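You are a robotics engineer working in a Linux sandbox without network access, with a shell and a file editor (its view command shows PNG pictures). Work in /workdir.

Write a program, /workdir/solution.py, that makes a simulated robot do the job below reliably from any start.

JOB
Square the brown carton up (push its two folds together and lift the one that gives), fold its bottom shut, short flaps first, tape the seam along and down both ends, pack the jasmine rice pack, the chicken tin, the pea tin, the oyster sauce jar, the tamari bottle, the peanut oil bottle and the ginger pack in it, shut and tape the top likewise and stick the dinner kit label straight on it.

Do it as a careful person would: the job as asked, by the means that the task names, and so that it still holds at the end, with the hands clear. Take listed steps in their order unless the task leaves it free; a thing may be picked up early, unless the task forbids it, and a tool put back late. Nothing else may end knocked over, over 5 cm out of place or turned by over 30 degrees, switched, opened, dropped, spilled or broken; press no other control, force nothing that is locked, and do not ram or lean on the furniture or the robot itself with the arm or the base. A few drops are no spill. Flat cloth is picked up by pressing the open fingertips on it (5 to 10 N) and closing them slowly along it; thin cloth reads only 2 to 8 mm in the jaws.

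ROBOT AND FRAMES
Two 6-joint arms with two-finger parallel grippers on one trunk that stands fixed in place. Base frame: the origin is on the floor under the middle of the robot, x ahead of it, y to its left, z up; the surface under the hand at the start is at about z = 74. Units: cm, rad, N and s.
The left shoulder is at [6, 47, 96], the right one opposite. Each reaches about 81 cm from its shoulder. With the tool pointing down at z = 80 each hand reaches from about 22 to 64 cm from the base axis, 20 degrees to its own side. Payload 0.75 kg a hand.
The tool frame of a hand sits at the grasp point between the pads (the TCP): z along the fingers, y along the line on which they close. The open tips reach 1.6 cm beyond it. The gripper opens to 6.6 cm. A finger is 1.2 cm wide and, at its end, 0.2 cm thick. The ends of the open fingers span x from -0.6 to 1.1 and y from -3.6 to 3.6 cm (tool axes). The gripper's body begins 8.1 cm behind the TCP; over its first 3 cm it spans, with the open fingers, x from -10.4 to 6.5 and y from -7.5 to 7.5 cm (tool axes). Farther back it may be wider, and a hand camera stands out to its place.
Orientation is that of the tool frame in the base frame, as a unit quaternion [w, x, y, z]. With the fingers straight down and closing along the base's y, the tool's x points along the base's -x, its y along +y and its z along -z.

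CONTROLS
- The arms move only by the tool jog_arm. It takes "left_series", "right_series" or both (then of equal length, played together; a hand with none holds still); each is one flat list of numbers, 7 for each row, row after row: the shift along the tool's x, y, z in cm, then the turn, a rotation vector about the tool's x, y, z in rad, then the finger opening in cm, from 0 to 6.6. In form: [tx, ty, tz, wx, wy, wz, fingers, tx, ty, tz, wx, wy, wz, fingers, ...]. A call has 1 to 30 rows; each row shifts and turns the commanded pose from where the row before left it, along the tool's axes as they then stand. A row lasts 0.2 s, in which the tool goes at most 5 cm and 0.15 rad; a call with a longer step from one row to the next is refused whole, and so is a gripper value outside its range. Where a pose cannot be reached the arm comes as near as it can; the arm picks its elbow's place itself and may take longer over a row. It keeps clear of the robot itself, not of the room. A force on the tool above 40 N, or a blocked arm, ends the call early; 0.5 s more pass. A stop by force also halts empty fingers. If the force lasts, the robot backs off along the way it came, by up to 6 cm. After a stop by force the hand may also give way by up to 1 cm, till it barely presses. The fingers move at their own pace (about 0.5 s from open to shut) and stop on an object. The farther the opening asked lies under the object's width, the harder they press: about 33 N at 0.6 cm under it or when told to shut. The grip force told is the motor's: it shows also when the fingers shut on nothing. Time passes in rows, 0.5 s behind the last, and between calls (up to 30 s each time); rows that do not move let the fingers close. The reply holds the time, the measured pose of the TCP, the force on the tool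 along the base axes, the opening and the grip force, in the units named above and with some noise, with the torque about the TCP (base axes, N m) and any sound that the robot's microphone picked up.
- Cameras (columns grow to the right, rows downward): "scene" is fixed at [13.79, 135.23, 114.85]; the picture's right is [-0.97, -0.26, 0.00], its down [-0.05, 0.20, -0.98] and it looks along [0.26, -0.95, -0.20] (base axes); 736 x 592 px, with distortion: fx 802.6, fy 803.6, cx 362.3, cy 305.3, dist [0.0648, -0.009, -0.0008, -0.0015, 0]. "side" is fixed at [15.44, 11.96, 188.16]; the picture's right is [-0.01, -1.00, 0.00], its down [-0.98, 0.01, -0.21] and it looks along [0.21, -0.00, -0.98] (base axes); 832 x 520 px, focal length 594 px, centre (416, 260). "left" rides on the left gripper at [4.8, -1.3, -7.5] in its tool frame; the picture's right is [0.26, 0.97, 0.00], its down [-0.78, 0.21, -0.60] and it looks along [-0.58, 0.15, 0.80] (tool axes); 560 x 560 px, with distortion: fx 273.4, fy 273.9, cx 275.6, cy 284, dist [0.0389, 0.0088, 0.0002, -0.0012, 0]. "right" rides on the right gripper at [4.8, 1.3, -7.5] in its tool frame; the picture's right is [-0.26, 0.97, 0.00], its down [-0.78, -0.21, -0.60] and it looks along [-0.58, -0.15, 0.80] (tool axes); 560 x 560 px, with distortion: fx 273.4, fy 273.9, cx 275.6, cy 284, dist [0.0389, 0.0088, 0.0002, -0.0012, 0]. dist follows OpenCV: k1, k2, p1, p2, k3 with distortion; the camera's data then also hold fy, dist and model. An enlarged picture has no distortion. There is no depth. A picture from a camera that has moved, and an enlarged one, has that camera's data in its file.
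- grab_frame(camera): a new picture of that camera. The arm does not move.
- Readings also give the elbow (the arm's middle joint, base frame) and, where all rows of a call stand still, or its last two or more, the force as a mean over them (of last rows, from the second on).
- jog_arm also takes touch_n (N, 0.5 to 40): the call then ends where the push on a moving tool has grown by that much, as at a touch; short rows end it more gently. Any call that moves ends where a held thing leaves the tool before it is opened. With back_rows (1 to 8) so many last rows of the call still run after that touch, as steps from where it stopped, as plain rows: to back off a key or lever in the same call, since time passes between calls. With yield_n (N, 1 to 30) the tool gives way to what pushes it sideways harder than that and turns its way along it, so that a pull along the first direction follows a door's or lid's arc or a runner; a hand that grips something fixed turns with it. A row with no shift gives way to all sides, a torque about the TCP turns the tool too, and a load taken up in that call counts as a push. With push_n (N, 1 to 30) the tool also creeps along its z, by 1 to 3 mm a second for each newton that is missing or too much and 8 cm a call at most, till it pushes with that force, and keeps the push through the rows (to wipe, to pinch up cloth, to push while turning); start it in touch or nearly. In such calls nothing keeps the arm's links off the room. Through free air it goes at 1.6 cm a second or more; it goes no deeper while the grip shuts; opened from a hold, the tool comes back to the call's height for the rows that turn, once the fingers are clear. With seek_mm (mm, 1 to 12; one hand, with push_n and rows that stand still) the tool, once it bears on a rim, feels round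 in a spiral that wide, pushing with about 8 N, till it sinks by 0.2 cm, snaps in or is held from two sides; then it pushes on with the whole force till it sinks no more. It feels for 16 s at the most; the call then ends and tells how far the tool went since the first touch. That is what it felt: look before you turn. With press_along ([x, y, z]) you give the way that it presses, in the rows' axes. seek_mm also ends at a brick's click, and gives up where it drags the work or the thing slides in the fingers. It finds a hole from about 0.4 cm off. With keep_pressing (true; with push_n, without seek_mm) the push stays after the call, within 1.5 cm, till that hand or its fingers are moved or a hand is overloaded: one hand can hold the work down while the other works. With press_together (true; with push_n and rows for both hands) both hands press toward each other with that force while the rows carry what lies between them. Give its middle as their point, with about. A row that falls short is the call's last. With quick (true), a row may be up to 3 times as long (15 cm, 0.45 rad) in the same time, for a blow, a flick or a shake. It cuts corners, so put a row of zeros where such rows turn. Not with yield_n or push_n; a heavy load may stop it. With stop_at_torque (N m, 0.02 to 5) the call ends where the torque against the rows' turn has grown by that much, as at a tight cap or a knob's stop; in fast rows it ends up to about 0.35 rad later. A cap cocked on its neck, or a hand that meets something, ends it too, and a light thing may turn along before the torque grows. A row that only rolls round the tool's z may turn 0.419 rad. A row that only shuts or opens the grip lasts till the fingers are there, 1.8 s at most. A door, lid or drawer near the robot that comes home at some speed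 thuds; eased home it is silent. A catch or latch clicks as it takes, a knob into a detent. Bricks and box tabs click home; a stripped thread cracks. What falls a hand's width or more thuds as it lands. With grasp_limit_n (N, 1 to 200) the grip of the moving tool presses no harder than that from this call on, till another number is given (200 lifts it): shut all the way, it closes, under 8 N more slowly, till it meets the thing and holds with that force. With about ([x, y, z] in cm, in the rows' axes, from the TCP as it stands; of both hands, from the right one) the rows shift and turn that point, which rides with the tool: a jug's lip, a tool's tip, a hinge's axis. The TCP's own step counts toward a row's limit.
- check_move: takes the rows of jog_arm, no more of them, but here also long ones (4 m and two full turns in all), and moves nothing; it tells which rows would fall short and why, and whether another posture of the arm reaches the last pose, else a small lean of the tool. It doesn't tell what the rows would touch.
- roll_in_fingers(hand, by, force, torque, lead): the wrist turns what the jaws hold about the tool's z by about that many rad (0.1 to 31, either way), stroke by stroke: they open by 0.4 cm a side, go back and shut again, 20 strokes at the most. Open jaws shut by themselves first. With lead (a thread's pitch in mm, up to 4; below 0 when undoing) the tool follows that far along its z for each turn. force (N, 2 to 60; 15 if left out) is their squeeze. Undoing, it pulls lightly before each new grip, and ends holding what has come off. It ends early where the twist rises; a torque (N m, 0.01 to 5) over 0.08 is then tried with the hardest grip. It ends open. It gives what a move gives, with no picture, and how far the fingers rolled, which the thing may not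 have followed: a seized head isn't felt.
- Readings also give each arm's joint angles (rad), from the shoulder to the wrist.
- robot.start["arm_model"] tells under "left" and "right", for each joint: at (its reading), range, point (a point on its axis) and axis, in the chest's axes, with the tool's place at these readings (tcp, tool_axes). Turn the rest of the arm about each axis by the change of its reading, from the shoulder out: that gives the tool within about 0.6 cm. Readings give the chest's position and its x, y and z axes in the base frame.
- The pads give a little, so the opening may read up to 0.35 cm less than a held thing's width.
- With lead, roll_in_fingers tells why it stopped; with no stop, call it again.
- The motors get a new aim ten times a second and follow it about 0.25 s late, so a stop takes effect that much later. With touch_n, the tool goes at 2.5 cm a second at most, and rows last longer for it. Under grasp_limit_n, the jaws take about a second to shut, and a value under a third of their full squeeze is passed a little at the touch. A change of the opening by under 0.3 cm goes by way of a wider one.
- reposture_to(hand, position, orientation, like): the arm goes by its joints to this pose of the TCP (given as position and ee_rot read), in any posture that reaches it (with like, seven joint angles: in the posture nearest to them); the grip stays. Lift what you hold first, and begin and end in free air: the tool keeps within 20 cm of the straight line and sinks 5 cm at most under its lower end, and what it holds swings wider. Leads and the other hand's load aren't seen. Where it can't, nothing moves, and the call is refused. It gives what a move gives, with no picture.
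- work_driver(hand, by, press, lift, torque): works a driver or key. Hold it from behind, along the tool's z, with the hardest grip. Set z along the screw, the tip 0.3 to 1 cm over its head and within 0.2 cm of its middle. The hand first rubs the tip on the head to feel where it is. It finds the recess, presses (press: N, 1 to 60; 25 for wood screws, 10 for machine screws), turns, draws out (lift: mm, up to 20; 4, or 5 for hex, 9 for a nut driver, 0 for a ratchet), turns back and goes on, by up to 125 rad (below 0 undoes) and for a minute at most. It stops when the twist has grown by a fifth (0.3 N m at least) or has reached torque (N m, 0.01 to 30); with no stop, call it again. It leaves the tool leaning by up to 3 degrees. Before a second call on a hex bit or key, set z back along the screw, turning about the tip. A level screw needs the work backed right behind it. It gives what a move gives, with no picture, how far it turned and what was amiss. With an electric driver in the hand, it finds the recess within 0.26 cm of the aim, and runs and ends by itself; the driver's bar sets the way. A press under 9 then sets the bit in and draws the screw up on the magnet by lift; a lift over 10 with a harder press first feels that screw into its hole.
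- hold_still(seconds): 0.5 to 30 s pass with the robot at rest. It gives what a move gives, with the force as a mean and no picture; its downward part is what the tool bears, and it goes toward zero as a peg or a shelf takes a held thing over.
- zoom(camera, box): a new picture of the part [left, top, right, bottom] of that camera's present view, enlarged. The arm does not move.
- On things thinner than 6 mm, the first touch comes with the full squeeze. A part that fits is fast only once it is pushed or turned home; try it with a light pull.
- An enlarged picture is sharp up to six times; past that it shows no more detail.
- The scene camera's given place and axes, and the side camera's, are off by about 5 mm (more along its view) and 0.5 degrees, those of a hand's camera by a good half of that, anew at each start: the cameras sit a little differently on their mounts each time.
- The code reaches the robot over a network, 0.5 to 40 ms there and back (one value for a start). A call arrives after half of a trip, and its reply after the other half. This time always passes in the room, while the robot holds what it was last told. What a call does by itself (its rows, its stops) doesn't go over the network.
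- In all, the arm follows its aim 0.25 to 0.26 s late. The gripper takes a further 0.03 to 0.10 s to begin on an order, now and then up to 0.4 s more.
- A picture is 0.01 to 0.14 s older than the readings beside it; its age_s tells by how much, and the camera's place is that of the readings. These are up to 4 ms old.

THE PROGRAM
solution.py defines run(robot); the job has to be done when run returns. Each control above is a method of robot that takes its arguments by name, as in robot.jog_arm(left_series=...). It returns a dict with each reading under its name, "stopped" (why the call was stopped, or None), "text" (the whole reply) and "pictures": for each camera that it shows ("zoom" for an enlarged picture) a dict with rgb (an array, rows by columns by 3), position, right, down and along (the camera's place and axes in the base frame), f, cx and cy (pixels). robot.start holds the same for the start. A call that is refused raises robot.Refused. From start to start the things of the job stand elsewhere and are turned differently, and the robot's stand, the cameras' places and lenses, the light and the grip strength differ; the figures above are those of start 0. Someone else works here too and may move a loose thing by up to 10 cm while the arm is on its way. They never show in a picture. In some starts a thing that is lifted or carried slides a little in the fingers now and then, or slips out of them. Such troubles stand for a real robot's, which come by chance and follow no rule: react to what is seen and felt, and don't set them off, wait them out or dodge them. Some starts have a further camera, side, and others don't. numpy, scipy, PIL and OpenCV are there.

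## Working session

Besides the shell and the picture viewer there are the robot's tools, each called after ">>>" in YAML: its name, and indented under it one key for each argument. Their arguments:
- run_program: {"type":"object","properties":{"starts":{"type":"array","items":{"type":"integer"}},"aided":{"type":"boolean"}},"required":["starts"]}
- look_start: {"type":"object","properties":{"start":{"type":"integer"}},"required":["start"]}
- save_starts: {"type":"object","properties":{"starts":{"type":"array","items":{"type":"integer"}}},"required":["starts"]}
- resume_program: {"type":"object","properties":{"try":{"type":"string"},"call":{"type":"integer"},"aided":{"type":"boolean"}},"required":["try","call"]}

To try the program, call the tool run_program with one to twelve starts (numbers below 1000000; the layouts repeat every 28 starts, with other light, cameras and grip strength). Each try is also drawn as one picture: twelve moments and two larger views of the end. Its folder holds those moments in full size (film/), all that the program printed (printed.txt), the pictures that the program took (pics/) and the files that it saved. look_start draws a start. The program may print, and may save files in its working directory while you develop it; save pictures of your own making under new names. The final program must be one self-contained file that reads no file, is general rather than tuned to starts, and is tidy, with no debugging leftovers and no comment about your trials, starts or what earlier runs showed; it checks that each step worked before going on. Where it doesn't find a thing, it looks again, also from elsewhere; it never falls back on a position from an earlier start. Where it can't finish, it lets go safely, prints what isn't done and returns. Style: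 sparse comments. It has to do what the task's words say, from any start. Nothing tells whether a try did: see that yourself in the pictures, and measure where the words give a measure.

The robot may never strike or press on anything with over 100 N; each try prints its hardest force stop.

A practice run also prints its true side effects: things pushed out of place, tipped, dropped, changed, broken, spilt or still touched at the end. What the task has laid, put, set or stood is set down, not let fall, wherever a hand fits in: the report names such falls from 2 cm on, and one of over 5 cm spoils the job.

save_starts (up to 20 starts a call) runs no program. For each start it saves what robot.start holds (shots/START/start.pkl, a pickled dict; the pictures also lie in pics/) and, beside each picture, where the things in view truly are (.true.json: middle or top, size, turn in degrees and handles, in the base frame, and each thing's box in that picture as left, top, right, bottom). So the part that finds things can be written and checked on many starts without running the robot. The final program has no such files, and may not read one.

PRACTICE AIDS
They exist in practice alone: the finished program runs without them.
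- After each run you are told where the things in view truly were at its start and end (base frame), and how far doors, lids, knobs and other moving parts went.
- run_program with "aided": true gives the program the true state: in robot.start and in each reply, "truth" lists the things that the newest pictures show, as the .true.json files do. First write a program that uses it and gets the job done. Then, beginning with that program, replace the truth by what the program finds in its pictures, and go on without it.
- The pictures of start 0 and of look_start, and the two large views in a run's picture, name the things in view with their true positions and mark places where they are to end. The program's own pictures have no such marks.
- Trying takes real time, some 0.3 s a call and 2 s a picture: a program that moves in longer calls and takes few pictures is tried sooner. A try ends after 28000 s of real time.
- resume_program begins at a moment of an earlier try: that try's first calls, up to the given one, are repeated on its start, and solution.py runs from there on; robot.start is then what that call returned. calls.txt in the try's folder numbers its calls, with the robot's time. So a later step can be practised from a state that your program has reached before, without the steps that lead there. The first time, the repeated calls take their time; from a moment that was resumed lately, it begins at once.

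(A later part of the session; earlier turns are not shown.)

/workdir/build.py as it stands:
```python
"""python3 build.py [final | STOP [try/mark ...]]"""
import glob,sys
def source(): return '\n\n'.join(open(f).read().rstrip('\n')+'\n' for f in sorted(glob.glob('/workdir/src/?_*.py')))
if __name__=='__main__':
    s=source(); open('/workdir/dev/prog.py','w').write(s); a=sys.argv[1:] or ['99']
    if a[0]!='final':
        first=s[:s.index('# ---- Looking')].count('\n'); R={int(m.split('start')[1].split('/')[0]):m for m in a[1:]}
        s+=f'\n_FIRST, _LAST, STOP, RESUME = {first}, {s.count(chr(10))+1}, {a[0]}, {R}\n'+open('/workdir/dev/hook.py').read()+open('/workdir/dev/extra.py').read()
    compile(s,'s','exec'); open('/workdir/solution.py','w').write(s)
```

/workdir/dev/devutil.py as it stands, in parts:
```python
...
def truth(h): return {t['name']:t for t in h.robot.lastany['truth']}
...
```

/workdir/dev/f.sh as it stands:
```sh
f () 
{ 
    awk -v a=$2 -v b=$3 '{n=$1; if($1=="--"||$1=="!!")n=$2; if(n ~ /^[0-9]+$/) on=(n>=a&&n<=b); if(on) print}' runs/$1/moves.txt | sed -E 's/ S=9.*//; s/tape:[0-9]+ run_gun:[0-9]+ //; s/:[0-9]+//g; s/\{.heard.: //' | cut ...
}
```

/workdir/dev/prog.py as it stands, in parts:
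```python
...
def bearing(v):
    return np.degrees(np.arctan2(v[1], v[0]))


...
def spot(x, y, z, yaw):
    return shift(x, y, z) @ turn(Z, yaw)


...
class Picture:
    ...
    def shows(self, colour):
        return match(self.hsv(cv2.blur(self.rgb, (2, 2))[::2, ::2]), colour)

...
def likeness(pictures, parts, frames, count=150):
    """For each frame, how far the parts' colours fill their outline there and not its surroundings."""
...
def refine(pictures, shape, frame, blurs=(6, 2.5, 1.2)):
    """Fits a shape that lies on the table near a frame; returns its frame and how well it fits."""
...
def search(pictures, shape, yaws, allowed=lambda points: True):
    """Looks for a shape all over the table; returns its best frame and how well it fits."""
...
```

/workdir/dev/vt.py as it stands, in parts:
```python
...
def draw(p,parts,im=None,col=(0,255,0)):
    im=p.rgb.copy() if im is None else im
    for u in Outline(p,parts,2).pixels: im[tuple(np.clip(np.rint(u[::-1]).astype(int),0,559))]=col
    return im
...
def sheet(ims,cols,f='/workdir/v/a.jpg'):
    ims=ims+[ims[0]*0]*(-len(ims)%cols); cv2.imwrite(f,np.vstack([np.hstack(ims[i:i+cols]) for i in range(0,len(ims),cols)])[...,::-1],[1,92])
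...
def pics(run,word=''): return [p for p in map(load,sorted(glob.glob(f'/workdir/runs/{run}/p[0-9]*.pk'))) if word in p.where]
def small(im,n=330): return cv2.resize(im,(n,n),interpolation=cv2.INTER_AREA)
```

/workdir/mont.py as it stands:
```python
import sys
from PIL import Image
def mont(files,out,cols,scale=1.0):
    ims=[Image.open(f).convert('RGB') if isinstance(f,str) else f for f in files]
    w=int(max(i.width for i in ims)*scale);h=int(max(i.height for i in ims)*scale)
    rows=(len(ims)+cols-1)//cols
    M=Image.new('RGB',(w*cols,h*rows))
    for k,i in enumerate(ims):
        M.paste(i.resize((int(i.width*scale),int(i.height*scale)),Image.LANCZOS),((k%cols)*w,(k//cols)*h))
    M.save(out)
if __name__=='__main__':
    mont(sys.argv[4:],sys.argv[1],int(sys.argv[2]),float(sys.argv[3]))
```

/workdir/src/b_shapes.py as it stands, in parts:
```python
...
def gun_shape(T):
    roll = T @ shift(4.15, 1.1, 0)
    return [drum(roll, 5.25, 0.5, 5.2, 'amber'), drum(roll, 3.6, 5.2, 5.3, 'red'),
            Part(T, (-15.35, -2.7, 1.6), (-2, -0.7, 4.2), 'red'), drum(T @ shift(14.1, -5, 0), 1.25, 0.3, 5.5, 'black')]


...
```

>>> run_program:
  starts: [0,1,2,16,43,45]
  aided: true

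```text
start 0: the program ran to its end; ended at 256 s after 148 calls; force stops 0; side effects: none; picture: runs/085_start0/film.png
truly, at the start (base frame, cm): brown carton middle [46.1, 5.3, 74.2], turned -102.0 degrees; jasmine rice pack middle [48.2, 43.9, 78.4], turned 143.0 degrees; brown carton inside top [41.2, 6.3, 82.3], turned -102.0 degrees; chicken tin middle [65.9, 17.1, 77.0], turned 174.0 degrees; pea tin middle [61.0, 39.0, 77.7], turned -65.0 degrees; oyster sauce jar middle [46.7, 30.9, 77.3], turned 89.0 degrees; tamari bottle middle [32.0, 35.0, 78.5], turned 75.0 degrees; peanut oil bottle middle [53.4, 33.2, 78.0], turned -109.0 degrees; ginger pack middle [60.7, 28.2, 77.0], turned -103.0 degrees; dinner kit label middle [69.3, -31.4, 81.5], turned -110.0 degrees; brown carton back bottom flap middle [33.3, -8.4, 75.1], turned to 0.0 degrees (shut 90.0, open 0.0); brown carton right bottom flap middle [33.1, -11.4, 74.5], turned to -0.0 degrees (shut 90.0, open 0.0); brown carton back wall middle [42.8, -10.4, 75.1], turned to 178.0 degrees (shut 90.0, open 0.0); brown carton front bottom flap middle [36.6, 7.3, 74.2], turned to 0.0 degrees (shut 90.0, open 0.0); brown carton left bottom flap middle [37.7, 10.2, 74.8], turned to 0.0 degrees (shut 90.0, open 0.0); brown carton back top flap middle [52.2, -12.3, 75.1], turned to 0.0 degrees (shut 90.0, open 0.0)
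truly, at the end (base frame, cm): brown carton middle [46.1, 5.3, 74.2], turned -103.0 degrees; jasmine rice pack middle [48.2, 43.9, 78.4], turned 143.0 degrees; brown carton inside top [41.3, 6.4, 82.3], turned -103.0 degrees; chicken tin middle [65.9, 17.1, 77.0], turned 174.0 degrees; pea tin middle [61.0, 39.0, 77.7], turned -65.0 degrees; oyster sauce jar middle [46.7, 30.9, 77.3], turned 89.0 degrees; tamari bottle middle [32.0, 35.0, 78.5], turned 75.0 degrees; peanut oil bottle middle [53.4, 33.2, 78.0], turned -109.0 degrees; ginger pack middle [60.7, 28.2, 77.0], turned -103.0 degrees; dinner kit label middle [69.3, -31.4, 81.5], turned -110.0 degrees; red tape gun middle [58.6, -35.7, 82.7], turned 100.0 degrees; knob bezel middle [41.7, 63.7, 74.4], turned -90.0 degrees; stove knob middle [49.7, 64.2, 75.4], turned -60.0 degrees; brown carton right wall middle [41.9, -13.3, 74.5], turned to 2.0 degrees (shut 90.0, open 0.0)
truly, parts that move: brown carton back bottom flap turns from 90 (shut) to 0 (open) degrees: 0 at the start, 0 to 0 on the way, 0 at the end; brown carton right bottom flap turns from 90 (shut) to 0 (open) degrees: -0 at the start, -0 to -0 on the way, -0 at the end; brown carton back wall turns from 90 (shut) to 0 (open) degrees: 178 at the start, 178 to 178 on the way, 178 at the end; brown carton front bottom flap turns from 90 (shut) to 0 (open) degrees: 0 at the start, 0 to 0 on the way, 0 at the end; brown carton left bottom flap turns from 90 (shut) to 0 (open) degrees: 0 at the start, 0 to 0 on the way, 0 at the end; brown carton back top flap turns from 90 (shut) to 0 (open) degrees: 0 at the start, 0 to 0 on the way, 0 at the end; brown carton left wall turns from 90 (shut) to 0 (open) degrees: 2 at the start, 2 to 2 on the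 way, 2 at the end; brown carton left top flap turns from 90 (shut) to 0 (open) degrees: 0 at the start, 0 to 0 on the way, 0 at the end
The tape gun is not back in its place: the tape gun is not to be seen.

start 1: the program ran to its end; ended at 224 s after 142 calls; force stops 0; side effects: none; picture: runs/085_start1/film.png
truly, at the start (base frame, cm): brown carton middle [48.7, -12.9, 74.2], turned -87.0 degrees; jasmine rice pack middle [57.6, 8.3, 78.4], turned 39.0 degrees; brown carton inside top [43.8, -13.2, 82.3], turned -87.0 degrees; chicken tin middle [48.9, 9.6, 77.0], turned -147.0 degrees; pea tin middle [56.1, 22.9, 77.7], turned 141.0 degrees; oyster sauce jar middle [43.4, 19.0, 77.3], turned 136.0 degrees; tamari bottle middle [46.3, 28.0, 78.5], turned -18.0 degrees; peanut oil bottle middle [35.2, 33.1, 78.0], turned -167.0 degrees; ginger pack middle [30.3, 17.2, 77.0], turned 165.0 degrees; dinner kit label middle [75.1, -42.8, 81.5], turned -114.0 degrees; brown carton left bottom flap middle [39.4, -10.4, 74.8], turned to 0.0 degrees (shut 90.0, open 0.0); brown carton front bottom flap middle [39.1, -13.4, 74.2], turned to 0.0 degrees (shut 90.0, open 0.0); brown carton left wall middle [48.6, -9.9, 74.8], turned to 2.0 degrees (shut 90.0, open 0.0); brown carton back bottom flap middle [40.0, -29.4, 75.1], turned to 0.0 degrees (shut 90.0, open 0.0); burner head middle [41.7, 65.3, 75.2], turned -125.0 degrees; brown carton right bottom flap middle [40.6, -32.4, 74.5], turned to -0.0 degrees (shut 90.0, open 0.0)
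truly, at the end (base frame, cm): jasmine rice pack middle [57.6, 8.3, 78.4], turned 39.0 degrees; brown carton inside top [43.8, -13.1, 82.3], turned -87.0 degrees; chicken tin middle [48.9, 9.6, 77.0], turned -147.0 degrees; pea tin middle [56.1, 22.9, 77.7], turned 141.0 degrees; oyster sauce jar middle [43.4, 19.0, 77.3], turned 136.0 degrees; tamari bottle middle [46.3, 28.0, 78.5], turned -18.0 degrees; peanut oil bottle middle [35.2, 33.1, 78.0], turned -167.0 degrees; ginger pack middle [30.3, 17.2, 77.0], turned 165.0 degrees; dinner kit label middle [75.1, -42.8, 81.5], turned -114.0 degrees; knob bezel middle [41.7, 48.7, 74.4], turned -90.0 degrees; brown carton right bottom flap middle [40.6, -32.3, 74.5], turned to -0.0 degrees (shut 90.0, open 0.0); brown carton back bottom flap middle [40.0, -29.4, 75.1], turned to 0.0 degrees (shut 90.0, open 0.0); stove knob middle [49.7, 49.2, 75.4], turned -60.0 degrees; knob bezel middle [41.7, 56.7, 74.4], turned -90.0 degrees; brown carton right wall middle [49.8, -31.9, 74.5], turned to 2.0 degrees (shut 90.0, open 0.0); brown carton back wall middle [49.6, -28.8, 75.1], turned to 178.0 degrees (shut 90.0, open 0.0)
truly, parts that move: brown carton left bottom flap turns from 90 (shut) to 0 (open) degrees: 0 at the start, 0 to 0 on the way, 0 at the end; brown carton front bottom flap turns from 90 (shut) to 0 (open) degrees: 0 at the start, 0 to 0 on the way, 0 at the end; brown carton left wall turns from 90 (shut) to 0 (open) degrees: 2 at the start, 2 to 2 on the way, 2 at the end; brown carton back bottom flap turns from 90 (shut) to 0 (open) degrees: 0 at the start, 0 to 0 on the way, 0 at the end; brown carton right bottom flap turns from 90 (shut) to 0 (open) degrees: -0 at the start, -0 to -0 on the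 way, -0 at the end; brown carton back wall turns from 90 (shut) to 0 (open) degrees: 178 at the start, 178 to 178 on the way, 178 at the end; brown carton right wall turns from 90 (shut) to 0 (open) degrees: 2 at the start, 2 to 2 on the way, 2 at the end; brown carton right top flap turns from 90 (shut) to 0 (open) degrees: -0 at the start, -0 to -0 on the way, -0 at the end
The tape gun is not back in its place: the tape gun is not to be seen.

start 2: the program ran to its end; ended at 257 s after 159 calls; force stops 0; side effects: none; picture: runs/085_start2/film.png
truly, at the start (base frame, cm): brown carton middle [49.7, -7.0, 74.2], turned -90.0 degrees; jasmine rice pack middle [54.8, 23.5, 78.4], turned -67.0 degrees; brown carton inside top [44.7, -7.0, 82.3], turned -90.0 degrees; chicken tin middle [70.1, 18.9, 77.0], turned -10.0 degrees; pea tin middle [49.0, 8.4, 77.7], turned 118.0 degrees; oyster sauce jar middle [66.9, 28.2, 77.3], turned -22.0 degrees; tamari bottle middle [44.9, 18.6, 78.5], turned 179.0 degrees; peanut oil bottle middle [47.7, 34.2, 78.0], turned -124.0 degrees; ginger pack middle [57.0, 33.1, 77.0], turned 48.0 degrees; dinner kit label middle [71.7, -46.0, 81.5], turned -90.0 degrees; brown carton back bottom flap middle [40.1, -23.0, 75.1], turned to 0.0 degrees (shut 90.0, open 0.0); brown carton front bottom flap middle [40.1, -7.0, 74.2], turned to 0.0 degrees (shut 90.0, open 0.0); brown carton left bottom flap middle [40.5, -4.0, 74.8], turned to 0.0 degrees (shut 90.0, open 0.0); brown carton right bottom flap middle [40.5, -26.0, 74.5], turned to -0.0 degrees (shut 90.0, open 0.0); brown carton back wall middle [49.7, -23.0, 75.1], turned to 178.0 degrees (shut 90.0, open 0.0); brown carton left wall middle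 [49.7, -4.0, 74.8], turned to 2.0 degrees (shut 90.0, open 0.0)
truly, at the end (base frame, cm): brown carton middle [49.7, -7.0, 74.2], turned -90.0 degrees; jasmine rice pack middle [54.8, 23.5, 78.4], turned -67.0 degrees; brown carton inside top [44.7, -7.0, 82.3], turned -90.0 degrees; chicken tin middle [70.1, 18.9, 77.0], turned -10.0 degrees; pea tin middle [49.0, 8.4, 77.7], turned 118.0 degrees; oyster sauce jar middle [66.9, 28.2, 77.3], turned -22.0 degrees; tamari bottle middle [44.9, 18.6, 78.5], turned 179.0 degrees; peanut oil bottle middle [47.7, 34.2, 78.0], turned -124.0 degrees; ginger pack middle [57.0, 33.1, 77.0], turned 48.0 degrees; dinner kit label middle [71.7, -46.0, 81.5], turned -90.0 degrees; knob bezel middle [46.7, 48.7, 74.4], turned -90.0 degrees; red tape gun middle [51.0, -48.9, 76.9], turned 10.0 degrees; brown carton right bottom flap middle [40.5, -26.0, 74.4], turned to -0.1 degrees (shut 90.0, open 0.0); brown carton back bottom flap middle [40.1, -23.0, 75.1], turned to 0.4 degrees (shut 90.0, open 0.0); knob bezel middle [46.7, 56.7, 74.4], turned -90.0 degrees; stove knob middle [54.7, 49.2, 75.4], turned -60.0 degrees
truly, parts that move: brown carton back bottom flap turns from 90 (shut) to 0 (open) degrees: 0 at the start, 0 to 0.4 on the way, 0.4 at the end; brown carton front bottom flap turns from 90 (shut) to 0 (open) degrees: 0 at the start, 0 to 0 on the way, 0 at the end; brown carton left bottom flap turns from 90 (shut) to 0 (open) degrees: 0 at the start, 0 to 0 on the way, 0 at the end; brown carton right bottom flap turns from 90 (shut) to 0 (open) degrees: -0 at the start, -0.1 to -0 on the way, -0.1 at the end; brown carton back wall turns from 90 (shut) to 0 (open) degrees: 178 at the start, 178 to 178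 on the way, 178 at the end; brown carton left wall turns from 90 (shut) to 0 (open) degrees: 2 at the start, 2 to 2 on the way, 2 at the end; brown carton right wall turns from 90 (shut) to 0 (open) degrees: 2 at the start, 2 to 2 on the way, 2 at the end; brown carton right top flap turns from 90 (shut) to 0 (open) degrees: -0 at the start, -0 to -0 on the way, 0 at the end

start 16: the program ran to its end; ended at 241 s after 142 calls; force stops 0; side effects: none; picture: runs/085_start16/film.png
truly, at the start (base frame, cm): brown carton middle [30.1, -13.0, 74.2], turned -83.0 degrees; jasmine rice pack middle [61.4, -10.8, 78.4], turned -49.0 degrees; brown carton inside top [25.1, -13.6, 82.3], turned -83.0 degrees; chicken tin middle [33.2, 16.0, 77.0], turned 112.0 degrees; pea tin middle [55.3, 13.7, 77.7], turned -7.0 degrees; oyster sauce jar middle [46.9, 5.0, 77.3], turned 41.0 degrees; tamari bottle middle [42.9, 13.9, 78.5], turned 45.0 degrees; peanut oil bottle middle [30.8, 28.2, 78.0], turned -54.0 degrees; ginger pack middle [37.3, 5.4, 77.0], turned -71.0 degrees; dinner kit label middle [72.0, -46.7, 81.5], turned -88.0 degrees; brown carton left top flap middle [38.9, -8.9, 74.8], turned to 0.0 degrees (shut 90.0, open 0.0); brown carton left wall middle [29.7, -10.0, 74.8], turned to 2.0 degrees (shut 90.0, open 0.0); brown carton front top flap middle [39.6, -11.9, 74.2], turned to 0.0 degrees (shut 90.0, open 0.0); brown carton back wall middle [31.9, -28.9, 75.1], turned to 178.0 degrees (shut 90.0, open 0.0); brown carton left bottom flap middle [20.5, -11.1, 74.8], turned to 0.0 degrees (shut 90.0, open 0.0); brown carton front bottom flap middle [20.5, -14.1, 74.2], turned to 0.0 degrees (shut 90.0, open 0.0)
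truly, at the end (base frame, cm): brown carton middle [30.1, -13.0, 74.2], turned -83.0 degrees; jasmine rice pack middle [61.4, -10.8, 78.4], turned -49.0 degrees; brown carton inside top [25.1, -13.6, 82.3], turned -83.0 degrees; chicken tin middle [33.2, 16.0, 77.0], turned 112.0 degrees; pea tin middle [55.3, 13.7, 77.7], turned -7.0 degrees; oyster sauce jar middle [46.9, 5.0, 77.3], turned 41.0 degrees; tamari bottle middle [42.9, 13.9, 78.5], turned 45.0 degrees; peanut oil bottle middle [30.8, 28.2, 78.0], turned -54.0 degrees; ginger pack middle [37.3, 5.4, 77.0], turned -71.0 degrees; dinner kit label middle [72.0, -46.7, 81.5], turned -88.0 degrees; red tape gun middle [43.8, -54.6, 78.9], turned -13.0 degrees; knob bezel middle [36.7, 43.7, 74.4], turned -90.0 degrees; brown carton right wall middle [32.3, -31.9, 74.5], turned to 2.0 degrees (shut 90.0, open 0.0); brown carton back wall middle [31.9, -28.9, 75.1], turned to 178.0 degrees (shut 90.0, open 0.0); stove knob middle [44.7, 44.2, 75.4], turned -60.0 degrees; brown carton right top flap middle [41.4, -30.8, 74.5], turned to -0.0 degrees (shut 90.0, open 0.0)
truly, parts that move: brown carton left top flap turns from 90 (shut) to 0 (open) degrees: 0 at the start, 0 to 0 on the way, 0 at the end; brown carton left wall turns from 90 (shut) to 0 (open) degrees: 2 at the start, 2 to 2 on the way, 2 at the end; brown carton front top flap turns from 90 (shut) to 0 (open) degrees: 0 at the start, 0 to 0 on the way, 0 at the end; brown carton back wall turns from 90 (shut) to 0 (open) degrees: 178 at the start, 178 to 178 on the way, 178 at the end; brown carton left bottom flap turns from 90 (shut) to 0 (open) degrees: 0 at the start, 0 to 0 on the way, 0 at the end; brown carton front bottom flap turns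 from 90 (shut) to 0 (open) degrees: 0 at the start, 0 to 0 on the way, 0 at the end; brown carton right wall turns from 90 (shut) to 0 (open) degrees: 2 at the start, 2 to 2 on the way, 2 at the end; brown carton right top flap turns from 90 (shut) to 0 (open) degrees: -0 at the start, -0 to -0 on the way, -0 at the end
The tape gun is not back in its place: the tape gun is not to be seen.

start 43: the program ran to its end; ended at 212 s after 136 calls; force stops 0; side effects: none; picture: runs/085_start43/film.png
truly, at the start (base frame, cm): brown carton middle [48.0, 5.6, 74.2], turned -91.0 degrees; jasmine rice pack middle [65.0, 23.4, 78.4], turned -66.0 degrees; brown carton inside top [43.1, 5.7, 82.3], turned -91.0 degrees; chicken tin middle [35.9, 39.1, 77.0], turned 172.0 degrees; pea tin middle [48.9, 30.7, 77.7], turned -152.0 degrees; oyster sauce jar middle [40.6, 27.7, 77.3], turned -164.0 degrees; tamari bottle middle [46.2, 48.4, 78.5], turned -163.0 degrees; peanut oil bottle middle [58.7, 35.4, 78.0], turned 103.0 degrees; ginger pack middle [32.4, 27.0, 77.0], turned -53.0 degrees; dinner kit label middle [67.8, -21.4, 81.5], turned -88.0 degrees; brown carton back bottom flap middle [38.1, -10.2, 75.1], turned to 0.0 degrees (shut 90.0, open 0.0); brown carton front bottom flap middle [38.4, 5.8, 74.2], turned to 0.0 degrees (shut 90.0, open 0.0); brown carton left bottom flap middle [38.9, 8.8, 74.8], turned to 0.0 degrees (shut 90.0, open 0.0); brown carton right bottom flap middle [38.4, -13.2, 74.5], turned to -0.0 degrees (shut 90.0, open 0.0); brown carton back wall middle [47.7, -10.4, 75.1], turned to 178.0 degrees (shut 90.0, open 0.0); brown carton left wall middle [48.1, 8.6, 74.8], turned to 2.0 degrees (shut 90.0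, open 0.0)
truly, at the end (base frame, cm): brown carton middle [48.8, 8.5, 74.2], turned -93.0 degrees; jasmine rice pack middle [65.0, 23.4, 78.4], turned -66.0 degrees; brown carton inside top [43.8, 8.8, 82.3], turned -93.0 degrees; chicken tin middle [35.9, 39.1, 77.0], turned 172.0 degrees; pea tin middle [48.9, 30.7, 77.7], turned -152.0 degrees; oyster sauce jar middle [40.6, 27.7, 77.3], turned -164.0 degrees; tamari bottle middle [46.2, 48.4, 78.5], turned -163.0 degrees; peanut oil bottle middle [58.7, 35.4, 78.0], turned 103.0 degrees; ginger pack middle [32.4, 27.0, 77.0], turned -53.0 degrees; dinner kit label middle [67.8, -21.4, 81.5], turned -88.0 degrees; red tape gun middle [46.5, -33.4, 76.9], turned 8.0 degrees; knob bezel middle [41.7, 63.7, 74.4], turned -90.0 degrees; stove knob middle [49.7, 64.2, 75.4], turned -60.0 degrees; brown carton left bottom flap middle [39.7, 12.0, 74.8], turned to 0.0 degrees (shut 90.0, open 0.0); knob bezel middle [41.7, 71.7, 74.4], turned -90.0 degrees
truly, parts that move: brown carton back bottom flap turns from 90 (shut) to 0 (open) degrees: 0 at the start, 0 to 0 on the way, 0 at the end; brown carton front bottom flap turns from 90 (shut) to 0 (open) degrees: 0 at the start, 0 to 0 on the way, 0 at the end; brown carton left bottom flap turns from 90 (shut) to 0 (open) degrees: 0 at the start, 0 to 0 on the way, 0 at the end; brown carton right bottom flap turns from 90 (shut) to 0 (open) degrees: -0 at the start, -0 to -0 on the way, -0 at the end; brown carton back wall turns from 90 (shut) to 0 (open) degrees: 178 at the start, 178 to 178 on the way, 178 at the end; brown carton left wall turns from 90 (shut) to 0 (open) degrees: 2 at the start, 2 to 2 on the way, 2 at the end; brown carton left top flap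 turns from 90 (shut) to 0 (open) degrees: 0 at the start, 0 to 0 on the way, 0 at the end; brown carton front top flap turns from 90 (shut) to 0 (open) degrees: 0 at the start, 0 to 0 on the way, 0 at the end

start 45: the program ran to its end; ended at 990 s after 577 calls; force stops 0; side effects: none; picture: runs/085_start45/film.png
truly, at the start (base frame, cm): brown carton middle [46.4, 3.0, 74.2], turned -92.0 degrees; jasmine rice pack middle [68.6, 30.8, 78.4], turned -24.0 degrees; brown carton inside top [41.4, 3.1, 82.3], turned -92.0 degrees; chicken tin middle [47.9, 22.1, 77.0], turned 38.0 degrees; pea tin middle [36.8, 28.2, 77.7], turned -7.0 degrees; oyster sauce jar middle [47.8, 36.2, 77.3], turned -87.0 degrees; tamari bottle middle [54.4, 43.3, 78.5], turned -103.0 degrees; peanut oil bottle middle [34.3, 18.7, 78.0], turned 145.0 degrees; ginger pack middle [66.1, 8.8, 77.0], turned 141.0 degrees; dinner kit label middle [69.3, -39.7, 81.5], turned -87.0 degrees; brown carton back bottom flap middle [36.2, -12.7, 75.1], turned to 0.0 degrees (shut 90.0, open 0.0); brown carton right bottom flap middle [36.5, -15.7, 74.5], turned to -0.0 degrees (shut 90.0, open 0.0); brown carton front bottom flap middle [36.8, 3.3, 74.2], turned to 0.0 degrees (shut 90.0, open 0.0); brown carton left bottom flap middle [37.3, 6.3, 74.8], turned to 0.0 degrees (shut 90.0, open 0.0); brown carton back wall middle [45.8, -13.0, 75.1], turned to 178.0 degrees (shut 90.0, open 0.0); brown carton right wall middle [45.7, -16.0, 74.5], turned to 2.0 degrees (shut 90.0, open 0.0)
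truly, at the end (base frame, cm): jasmine rice pack middle [68.6, 30.8, 78.4], turned -24.0 degrees; brown carton inside top [41.4, 3.1, 82.3], turned -92.0 degrees; chicken tin middle [47.9, 22.1, 77.0], turned 38.0 degrees; pea tin middle [36.8, 28.2, 77.7], turned -7.0 degrees; oyster sauce jar middle [47.8, 36.2, 77.3], turned -87.0 degrees; tamari bottle middle [54.4, 43.3, 78.5], turned -103.0 degrees; peanut oil bottle middle [34.3, 18.7, 78.0], turned 145.0 degrees; ginger pack middle [66.1, 8.8, 77.0], turned 141.0 degrees; dinner kit label middle [69.4, -39.7, 81.5], turned -87.0 degrees; brown carton right top flap middle [54.9, -16.4, 74.5], turned to -0.0 degrees (shut 90.0, open 0.0); brown carton back top flap middle [55.4, -13.4, 75.1], turned to 0.0 degrees (shut 90.0, open 0.0); brown carton right wall middle [45.7, -16.0, 74.5], turned to 2.0 degrees (shut 90.0, open 0.0); brown carton back wall middle [45.8, -13.0, 75.1], turned to 178.0 degrees (shut 90.0, open 0.0); red tape gun middle [34.7, -32.2, 78.5], turned -25.0 degrees; label feeder middle [72.0, -39.5, 77.7], turned -87.0 degrees; brown carton back bottom flap middle [36.2, -12.7, 75.1], turned to 0.0 degrees (shut 90.0, open 0.0)
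truly, parts that move: brown carton back bottom flap turns from 90 (shut) to 0 (open) degrees: 0 at the start, 0 to 0 on the way, 0 at the end; brown carton right bottom flap turns from 90 (shut) to 0 (open) degrees: -0 at the start, -0 to -0 on the way, -0 at the end; brown carton front bottom flap turns from 90 (shut) to 0 (open) degrees: 0 at the start, 0 to 0 on the way, 0 at the end; brown carton left bottom flap turns from 90 (shut) to 0 (open) degrees: 0 at the start, 0 to 0 on the way, 0 at the end; brown carton back wall turns from 90 (shut) to 0 (open) degrees: 178 at the start, 178 to 178 on the way, 178 at the end; brown carton right wall turns from 90 (shut) to 0 (open) degrees: 2 at the start, 2 to 2 on the way, 2 at the end; brown carton left wall turns from 90 (shut) to 0 (open) degrees: 2 at the start, 2 to 2 on the way, 2 at the end; brown carton left top flap turns from 90 (shut) to 0 (open) degrees: 0 at the start, 0 to 0 on the way, 0 at the end
the tape gun slipped out of the fingers
the tape gun is not to be seen
the tape gun is not to be seen
the tape gun is not to be seen
the tape gun is not to be seen
the tape gun is not to be seen
the tape gun is not to be seen
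the tape gun is not to be seen
```

```bash
cd /workdir && for d in runs/085_*; do echo == $d; sed -n '/slip\|FAIL/,$p' $d/log.txt | cut -c1-200; cat $d/printed.txt; done
```

```text
== runs/085_start0
  slip 0 the tape gun slipped out of the fingers
  lies {'centre': [58.6, -35.7, 82.7], 'yaw': 100.0, 'tilt': 90}
  rest (44.3,-34.4) 16 ends {'centre': [58.6, -35.7, 82.7], 'yaw': 100.0, 'tilt': 90}
# m2 call 147 t 255 real 314 drop
# m3 call 148 t 256 real 316 -
DONE
The tape gun is not back in its place: the tape gun is not to be seen.
== runs/085_start1
  slip 1 the tape gun slipped out of the fingers
  lies {'centre': [60.0, -55.3, 82.7], 'yaw': -35.0, 'tilt': 90}
  rest (45.6,-46.8) 1 ends {'centre': [61.0, -56.2, 82.7], 'yaw': -33.0, 'tilt': 90}
# m2 call 141 t 223 real 272 drop
# m3 call 142 t 224 real 273 -
DONE
The tape gun is not back in its place: the tape gun is not to be seen.
== runs/085_start16
  slip 0 the tape gun slipped out of the fingers
  lies {'centre': [54.9, -57.3, 82.7], 'yaw': -8.0, 'tilt': 90}
  rest (40.5,-51.9) 14 ends {'centre': [43.8, -54.6, 78.9], 'yaw': -13.0, 'tilt': 90}
# m2 call 141 t 240 real 291 drop
# m3 call 142 t 241 real 292 -
DONE
The tape gun is not back in its place: the tape gun is not to be seen.
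== runs/085_start2
  slip 2 the tape gun slipped out of the fingers
  lies {'centre': [53.7, -41.3, 76.9], 'yaw': -37.0, 'tilt': 0}
  drag 103 seen (53.0,-40.8) -38 true [53.7, -41.3, 76.9] -37.0 0
  drag 116 seen (56.7,-50.8) 109 true [51.0, -49.1, 76.9] 9.0 0
  drag 129 seen (53.9,-39.7) -106 true [50.2, -43.8, 76.9] -22.0 0
  drag 142 seen (49.9,-45.7) -24 true [50.5, -46.0, 76.9] -23.0 0
  rest (50.5,-48.6) 10 ends {'centre': [51.0, -48.9, 76.9], 'yaw': 10.0, 'tilt': 0}
# m2 call 158 t 256 real 311 drop
# m3 call 159 t 257 real 312 -
DONE
== runs/085_start43
  slip 3 the tape gun slipped out of the fingers
  lies {'centre': [59.0, -29.6, 76.9], 'yaw': 173.0, 'tilt': 0}
  drag 106 seen (59.8,-29.8) 171 true [59.0, -29.6, 76.9] 173.0 0
  drag 119 seen (53.8,-31.8) 172 true [53.0, -31.6, 76.9] 173.0 0
  rest (45.9,-33.9) 7 ends {'centre': [46.5, -33.4, 76.9], 'yaw': 8.0, 'tilt': 0}
# m2 call 135 t 211 real 260 drop
# m3 call 136 t 212 real 261 -
DONE
== runs/085_start45
  RETRY 93 the tape gun slipped out of the fingers []
  RETRY 162 the tape gun is not to be seen [('gather', 2049), ('find', 1098)]
  RETRY 231 the tape gun is not to be seen [('gather', 2049), ('find', 1098)]
  RETRY 300 the tape gun is not to be seen [('gather', 2049), ('find', 1098)]
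  RETRY 369 the tape gun is not to be seen [('gather', 2049), ('find', 1098)]
  RETRY 438 the tape gun is not to be seen [('gather', 2049), ('find', 1098)]
  RETRY 507 the tape gun is not to be seen [('gather', 2049), ('find', 1098)]
FAIL 1 drop Trouble('the tape gun is not to be seen') [('attempt', 2057), ('gather', 2049), ('find', 1098)]
the tape gun slipped out of the fingers
the tape gun is not to be seen
the tape gun is not to be seen
the tape gun is not to be seen
the tape gun is not to be seen
the tape gun is not to be seen
the tape gun is not to be seen
the tape gun is not to be seen
```

```bash
cd /workdir && python3 mont.py v/a.jpg 3 0.55 runs/085_start0/v_*dropped.jpg runs/085_start1/v_*dropped.jpg runs/085_start16/v_*dropped.jpg runs/085_start16/v_*back.jpg $(ls runs/085_start45/v_*retry.jpg | head -1) runs/085_start45/v_*fail.jpg; source dev/f.sh; f 085_start45 85 96; cd dev; cat > q4.py <<'E'
from vt import *
for r in (0,1,16,45):
    print(r,[(p.n,p.truth['red tape gun']) for p in pics(f'085_start{r}','find') if 'red tape gun' in p.truth][:12:5])
E
python3 q4.py | sed "s/'name': 'red tape gun', //g" | cut -c1-700
```

```text
85 144.9  | r (48.3,-39.0,97.5) e(-0.1,-0.2,0.7) F[3, 0, -1] g2.18 R(-36.9,-9.2,-19.8)T(-36.1,-6.7,3.6)t94  S=2 C(46.4,3.0,74.2) y-92 t0
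86 145.8  | r (48.3,-39.1,97.4) e(-0.0,-0.4,0.6) F[2, 0, 0] g5.09 R(-37.1,-9.3,-19.9)T(-36.6,-0.7,-10.7)t74  S=2 C(46.4,3.0,74.2) y-92 t0
87 146.7  | r (48.2,-39.1,97.4) e(-0.1,-0.4,0.6) F[1, 0, 0] g1.38 R(-37.0,-9.2,-19.8)T(-42.0,-1.4,-11.3)t91  S=2 C(46.4,3.0,74.2) y-92 t0
  lies {'centre': [54.6, -47.2, 83.5], 'yaw': -21.0, 'tilt': 91}
   !! 90 stopped in row 11 (right hand): the held thing left the tool; the commanded pose is now the measured one
   -- 90 'thud'}
93 154.1  | r (41.6,-33.4,118.8) e(0.0,-0.0,0.4) F[1, 2, 3] g0.0  C(46.4,3.0,74.2) y-92 t0
   branch 93 [ 0.2 -0.4  2.  -0.1  1.4  0.2] [-0.2 -0.2  2.  -1.5 -1.4 -0.2]
  RETRY 93 the tape gun slipped out of the fingers []
95 160.2 let_go | r (34.1,-42.1,107.7) e(0.2,-0.1,0.1) F[1, 0, -5] g6.57  C(46.4,3.0,74.2) y-92 t0
96 160.9 let_go | l (34.0,42.1,107.6) e(0.2,0.1,-0.0) F[4, 1, 3] g6.6  C(46.4,3.0,74.2) y-92 t0
0 [(77, {'centre': [45.0, -34.2, 76.9], 'size': [30.7, 12.5, 5.8], 'yaw': 16.0, 'tilt': 0, 'foot_top_z': [74.0, 79.8], 'handles': [[36.5, -38.5, 76.9]]}), (112, {'centre': [58.6, -35.7, 82.7], 'size': [30.7, 12.5, 5.8], 'yaw': 100.0, 'tilt': 90, 'foot_top_z': [67.1, 98.3], 'handles': [[59.4, -40.6, 90.8]]})]
1 [(93, {'centre': [60.0, -55.3, 82.7], 'size': [30.7, 12.5, 5.8], 'yaw': -35.0, 'tilt': 90, 'foot_top_z': [67.1, 98.3], 'handles': [[56.0, -52.5, 90.8]]})]
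16 [(92, {'centre': [43.8, -54.6, 78.9], 'size': [30.7, 12.5, 5.8], 'yaw': -13.0, 'tilt': 90, 'foot_top_z': [67.6, 90.3], 'handles': [[34.7, -52.5, 77.2]]})]
45 [(99, {'centre': [34.7, -32.2, 78.5], 'size': [30.7, 12.5, 5.8], 'yaw': -25.0, 'tilt': 90, 'foot_top_z': [66.0, 91.0], 'handles': [[26.4, -28.3, 75.8]]}), (135, {'centre': [34.7, -32.2, 78.5], 'size': [30.7, 12.5, 5.8], 'yaw': -25.0, 'tilt': 90, 'foot_top_z': [66.0, 91.0], 'handles': [[26.4, -28.3, 75.8]]}), (159, {'centre': [34.7, -32.2, 78.5], 'size': [30.7, 12.5, 5.8], 'yaw': -25.0, 'tilt': 90, 'foot_top_z': [66.0, 91.0], 'handles': [[26.4, -28.3, 75.8]]})]
```

View /workdir/v/a.jpg

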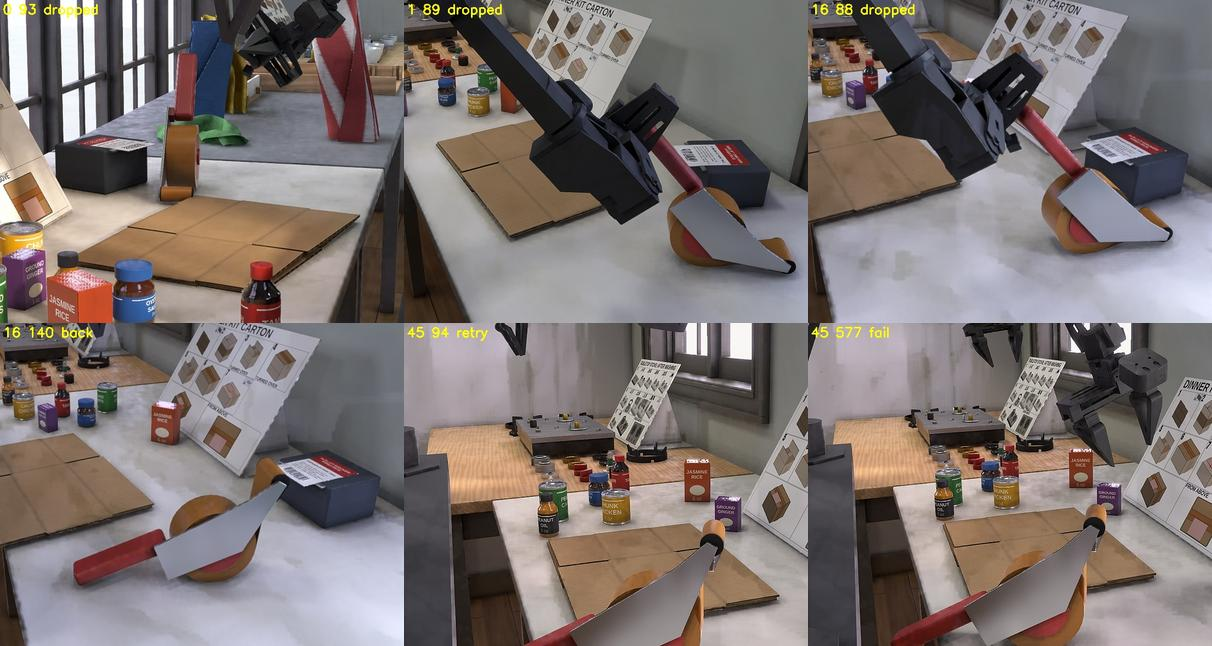

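```bash
cd /workdir/dev; cat > q4.py <<'E'
from vt import *
P=pics('085_start2','find'); print([p.n for p in P]); ims=[]
for n in (116,129):
    Q=[p for p in P if p.n<=n][-2:]; fr,q=search(Q,gun_shape,range(0,360,15),lambda p:(p[:,0]>31)); t=Q[-1].truth['red tape gun']; T=spot(*t['centre'][:2],74,t['yaw'])
    f2,s=refine(Q,gun_shape,T); print(n,fr[:2,3],bearing(fr[:3,0]),q,'| true fit',f2[:2,3],bearing(f2[:3,0]),s,likeness(Q,gun_shape(np.eye(4)),[f2,fr],400))
    ims+=[small(draw(p,gun_shape(T),draw(p,gun_shape(fr)),(0,0,255)),400) for p in Q]+[small(np.dstack([Q[1].shows(k) for k in ('red','amber','black')]).__mul__(255).astype(np.uint8),400)]
sheet(ims,3)
E
python3 q4.py
```

```text
[94, 97, 100, 103, 113, 116, 126, 129, 139, 142, 152, 155]
116 [ 56.78 -50.81] 109.47681092217434 0.34389385799459277 | true fit [ 50.44 -48.91] 8.549518051973466 0.6708396416987896 [0.6  0.56]
129 [ 54.75 -39.83] -117.91844246701676 0.33899263236244426 | true fit [ 49.53 -43.36] -23.25722399337906 0.6474149726467595 [0.55 0.53]
```

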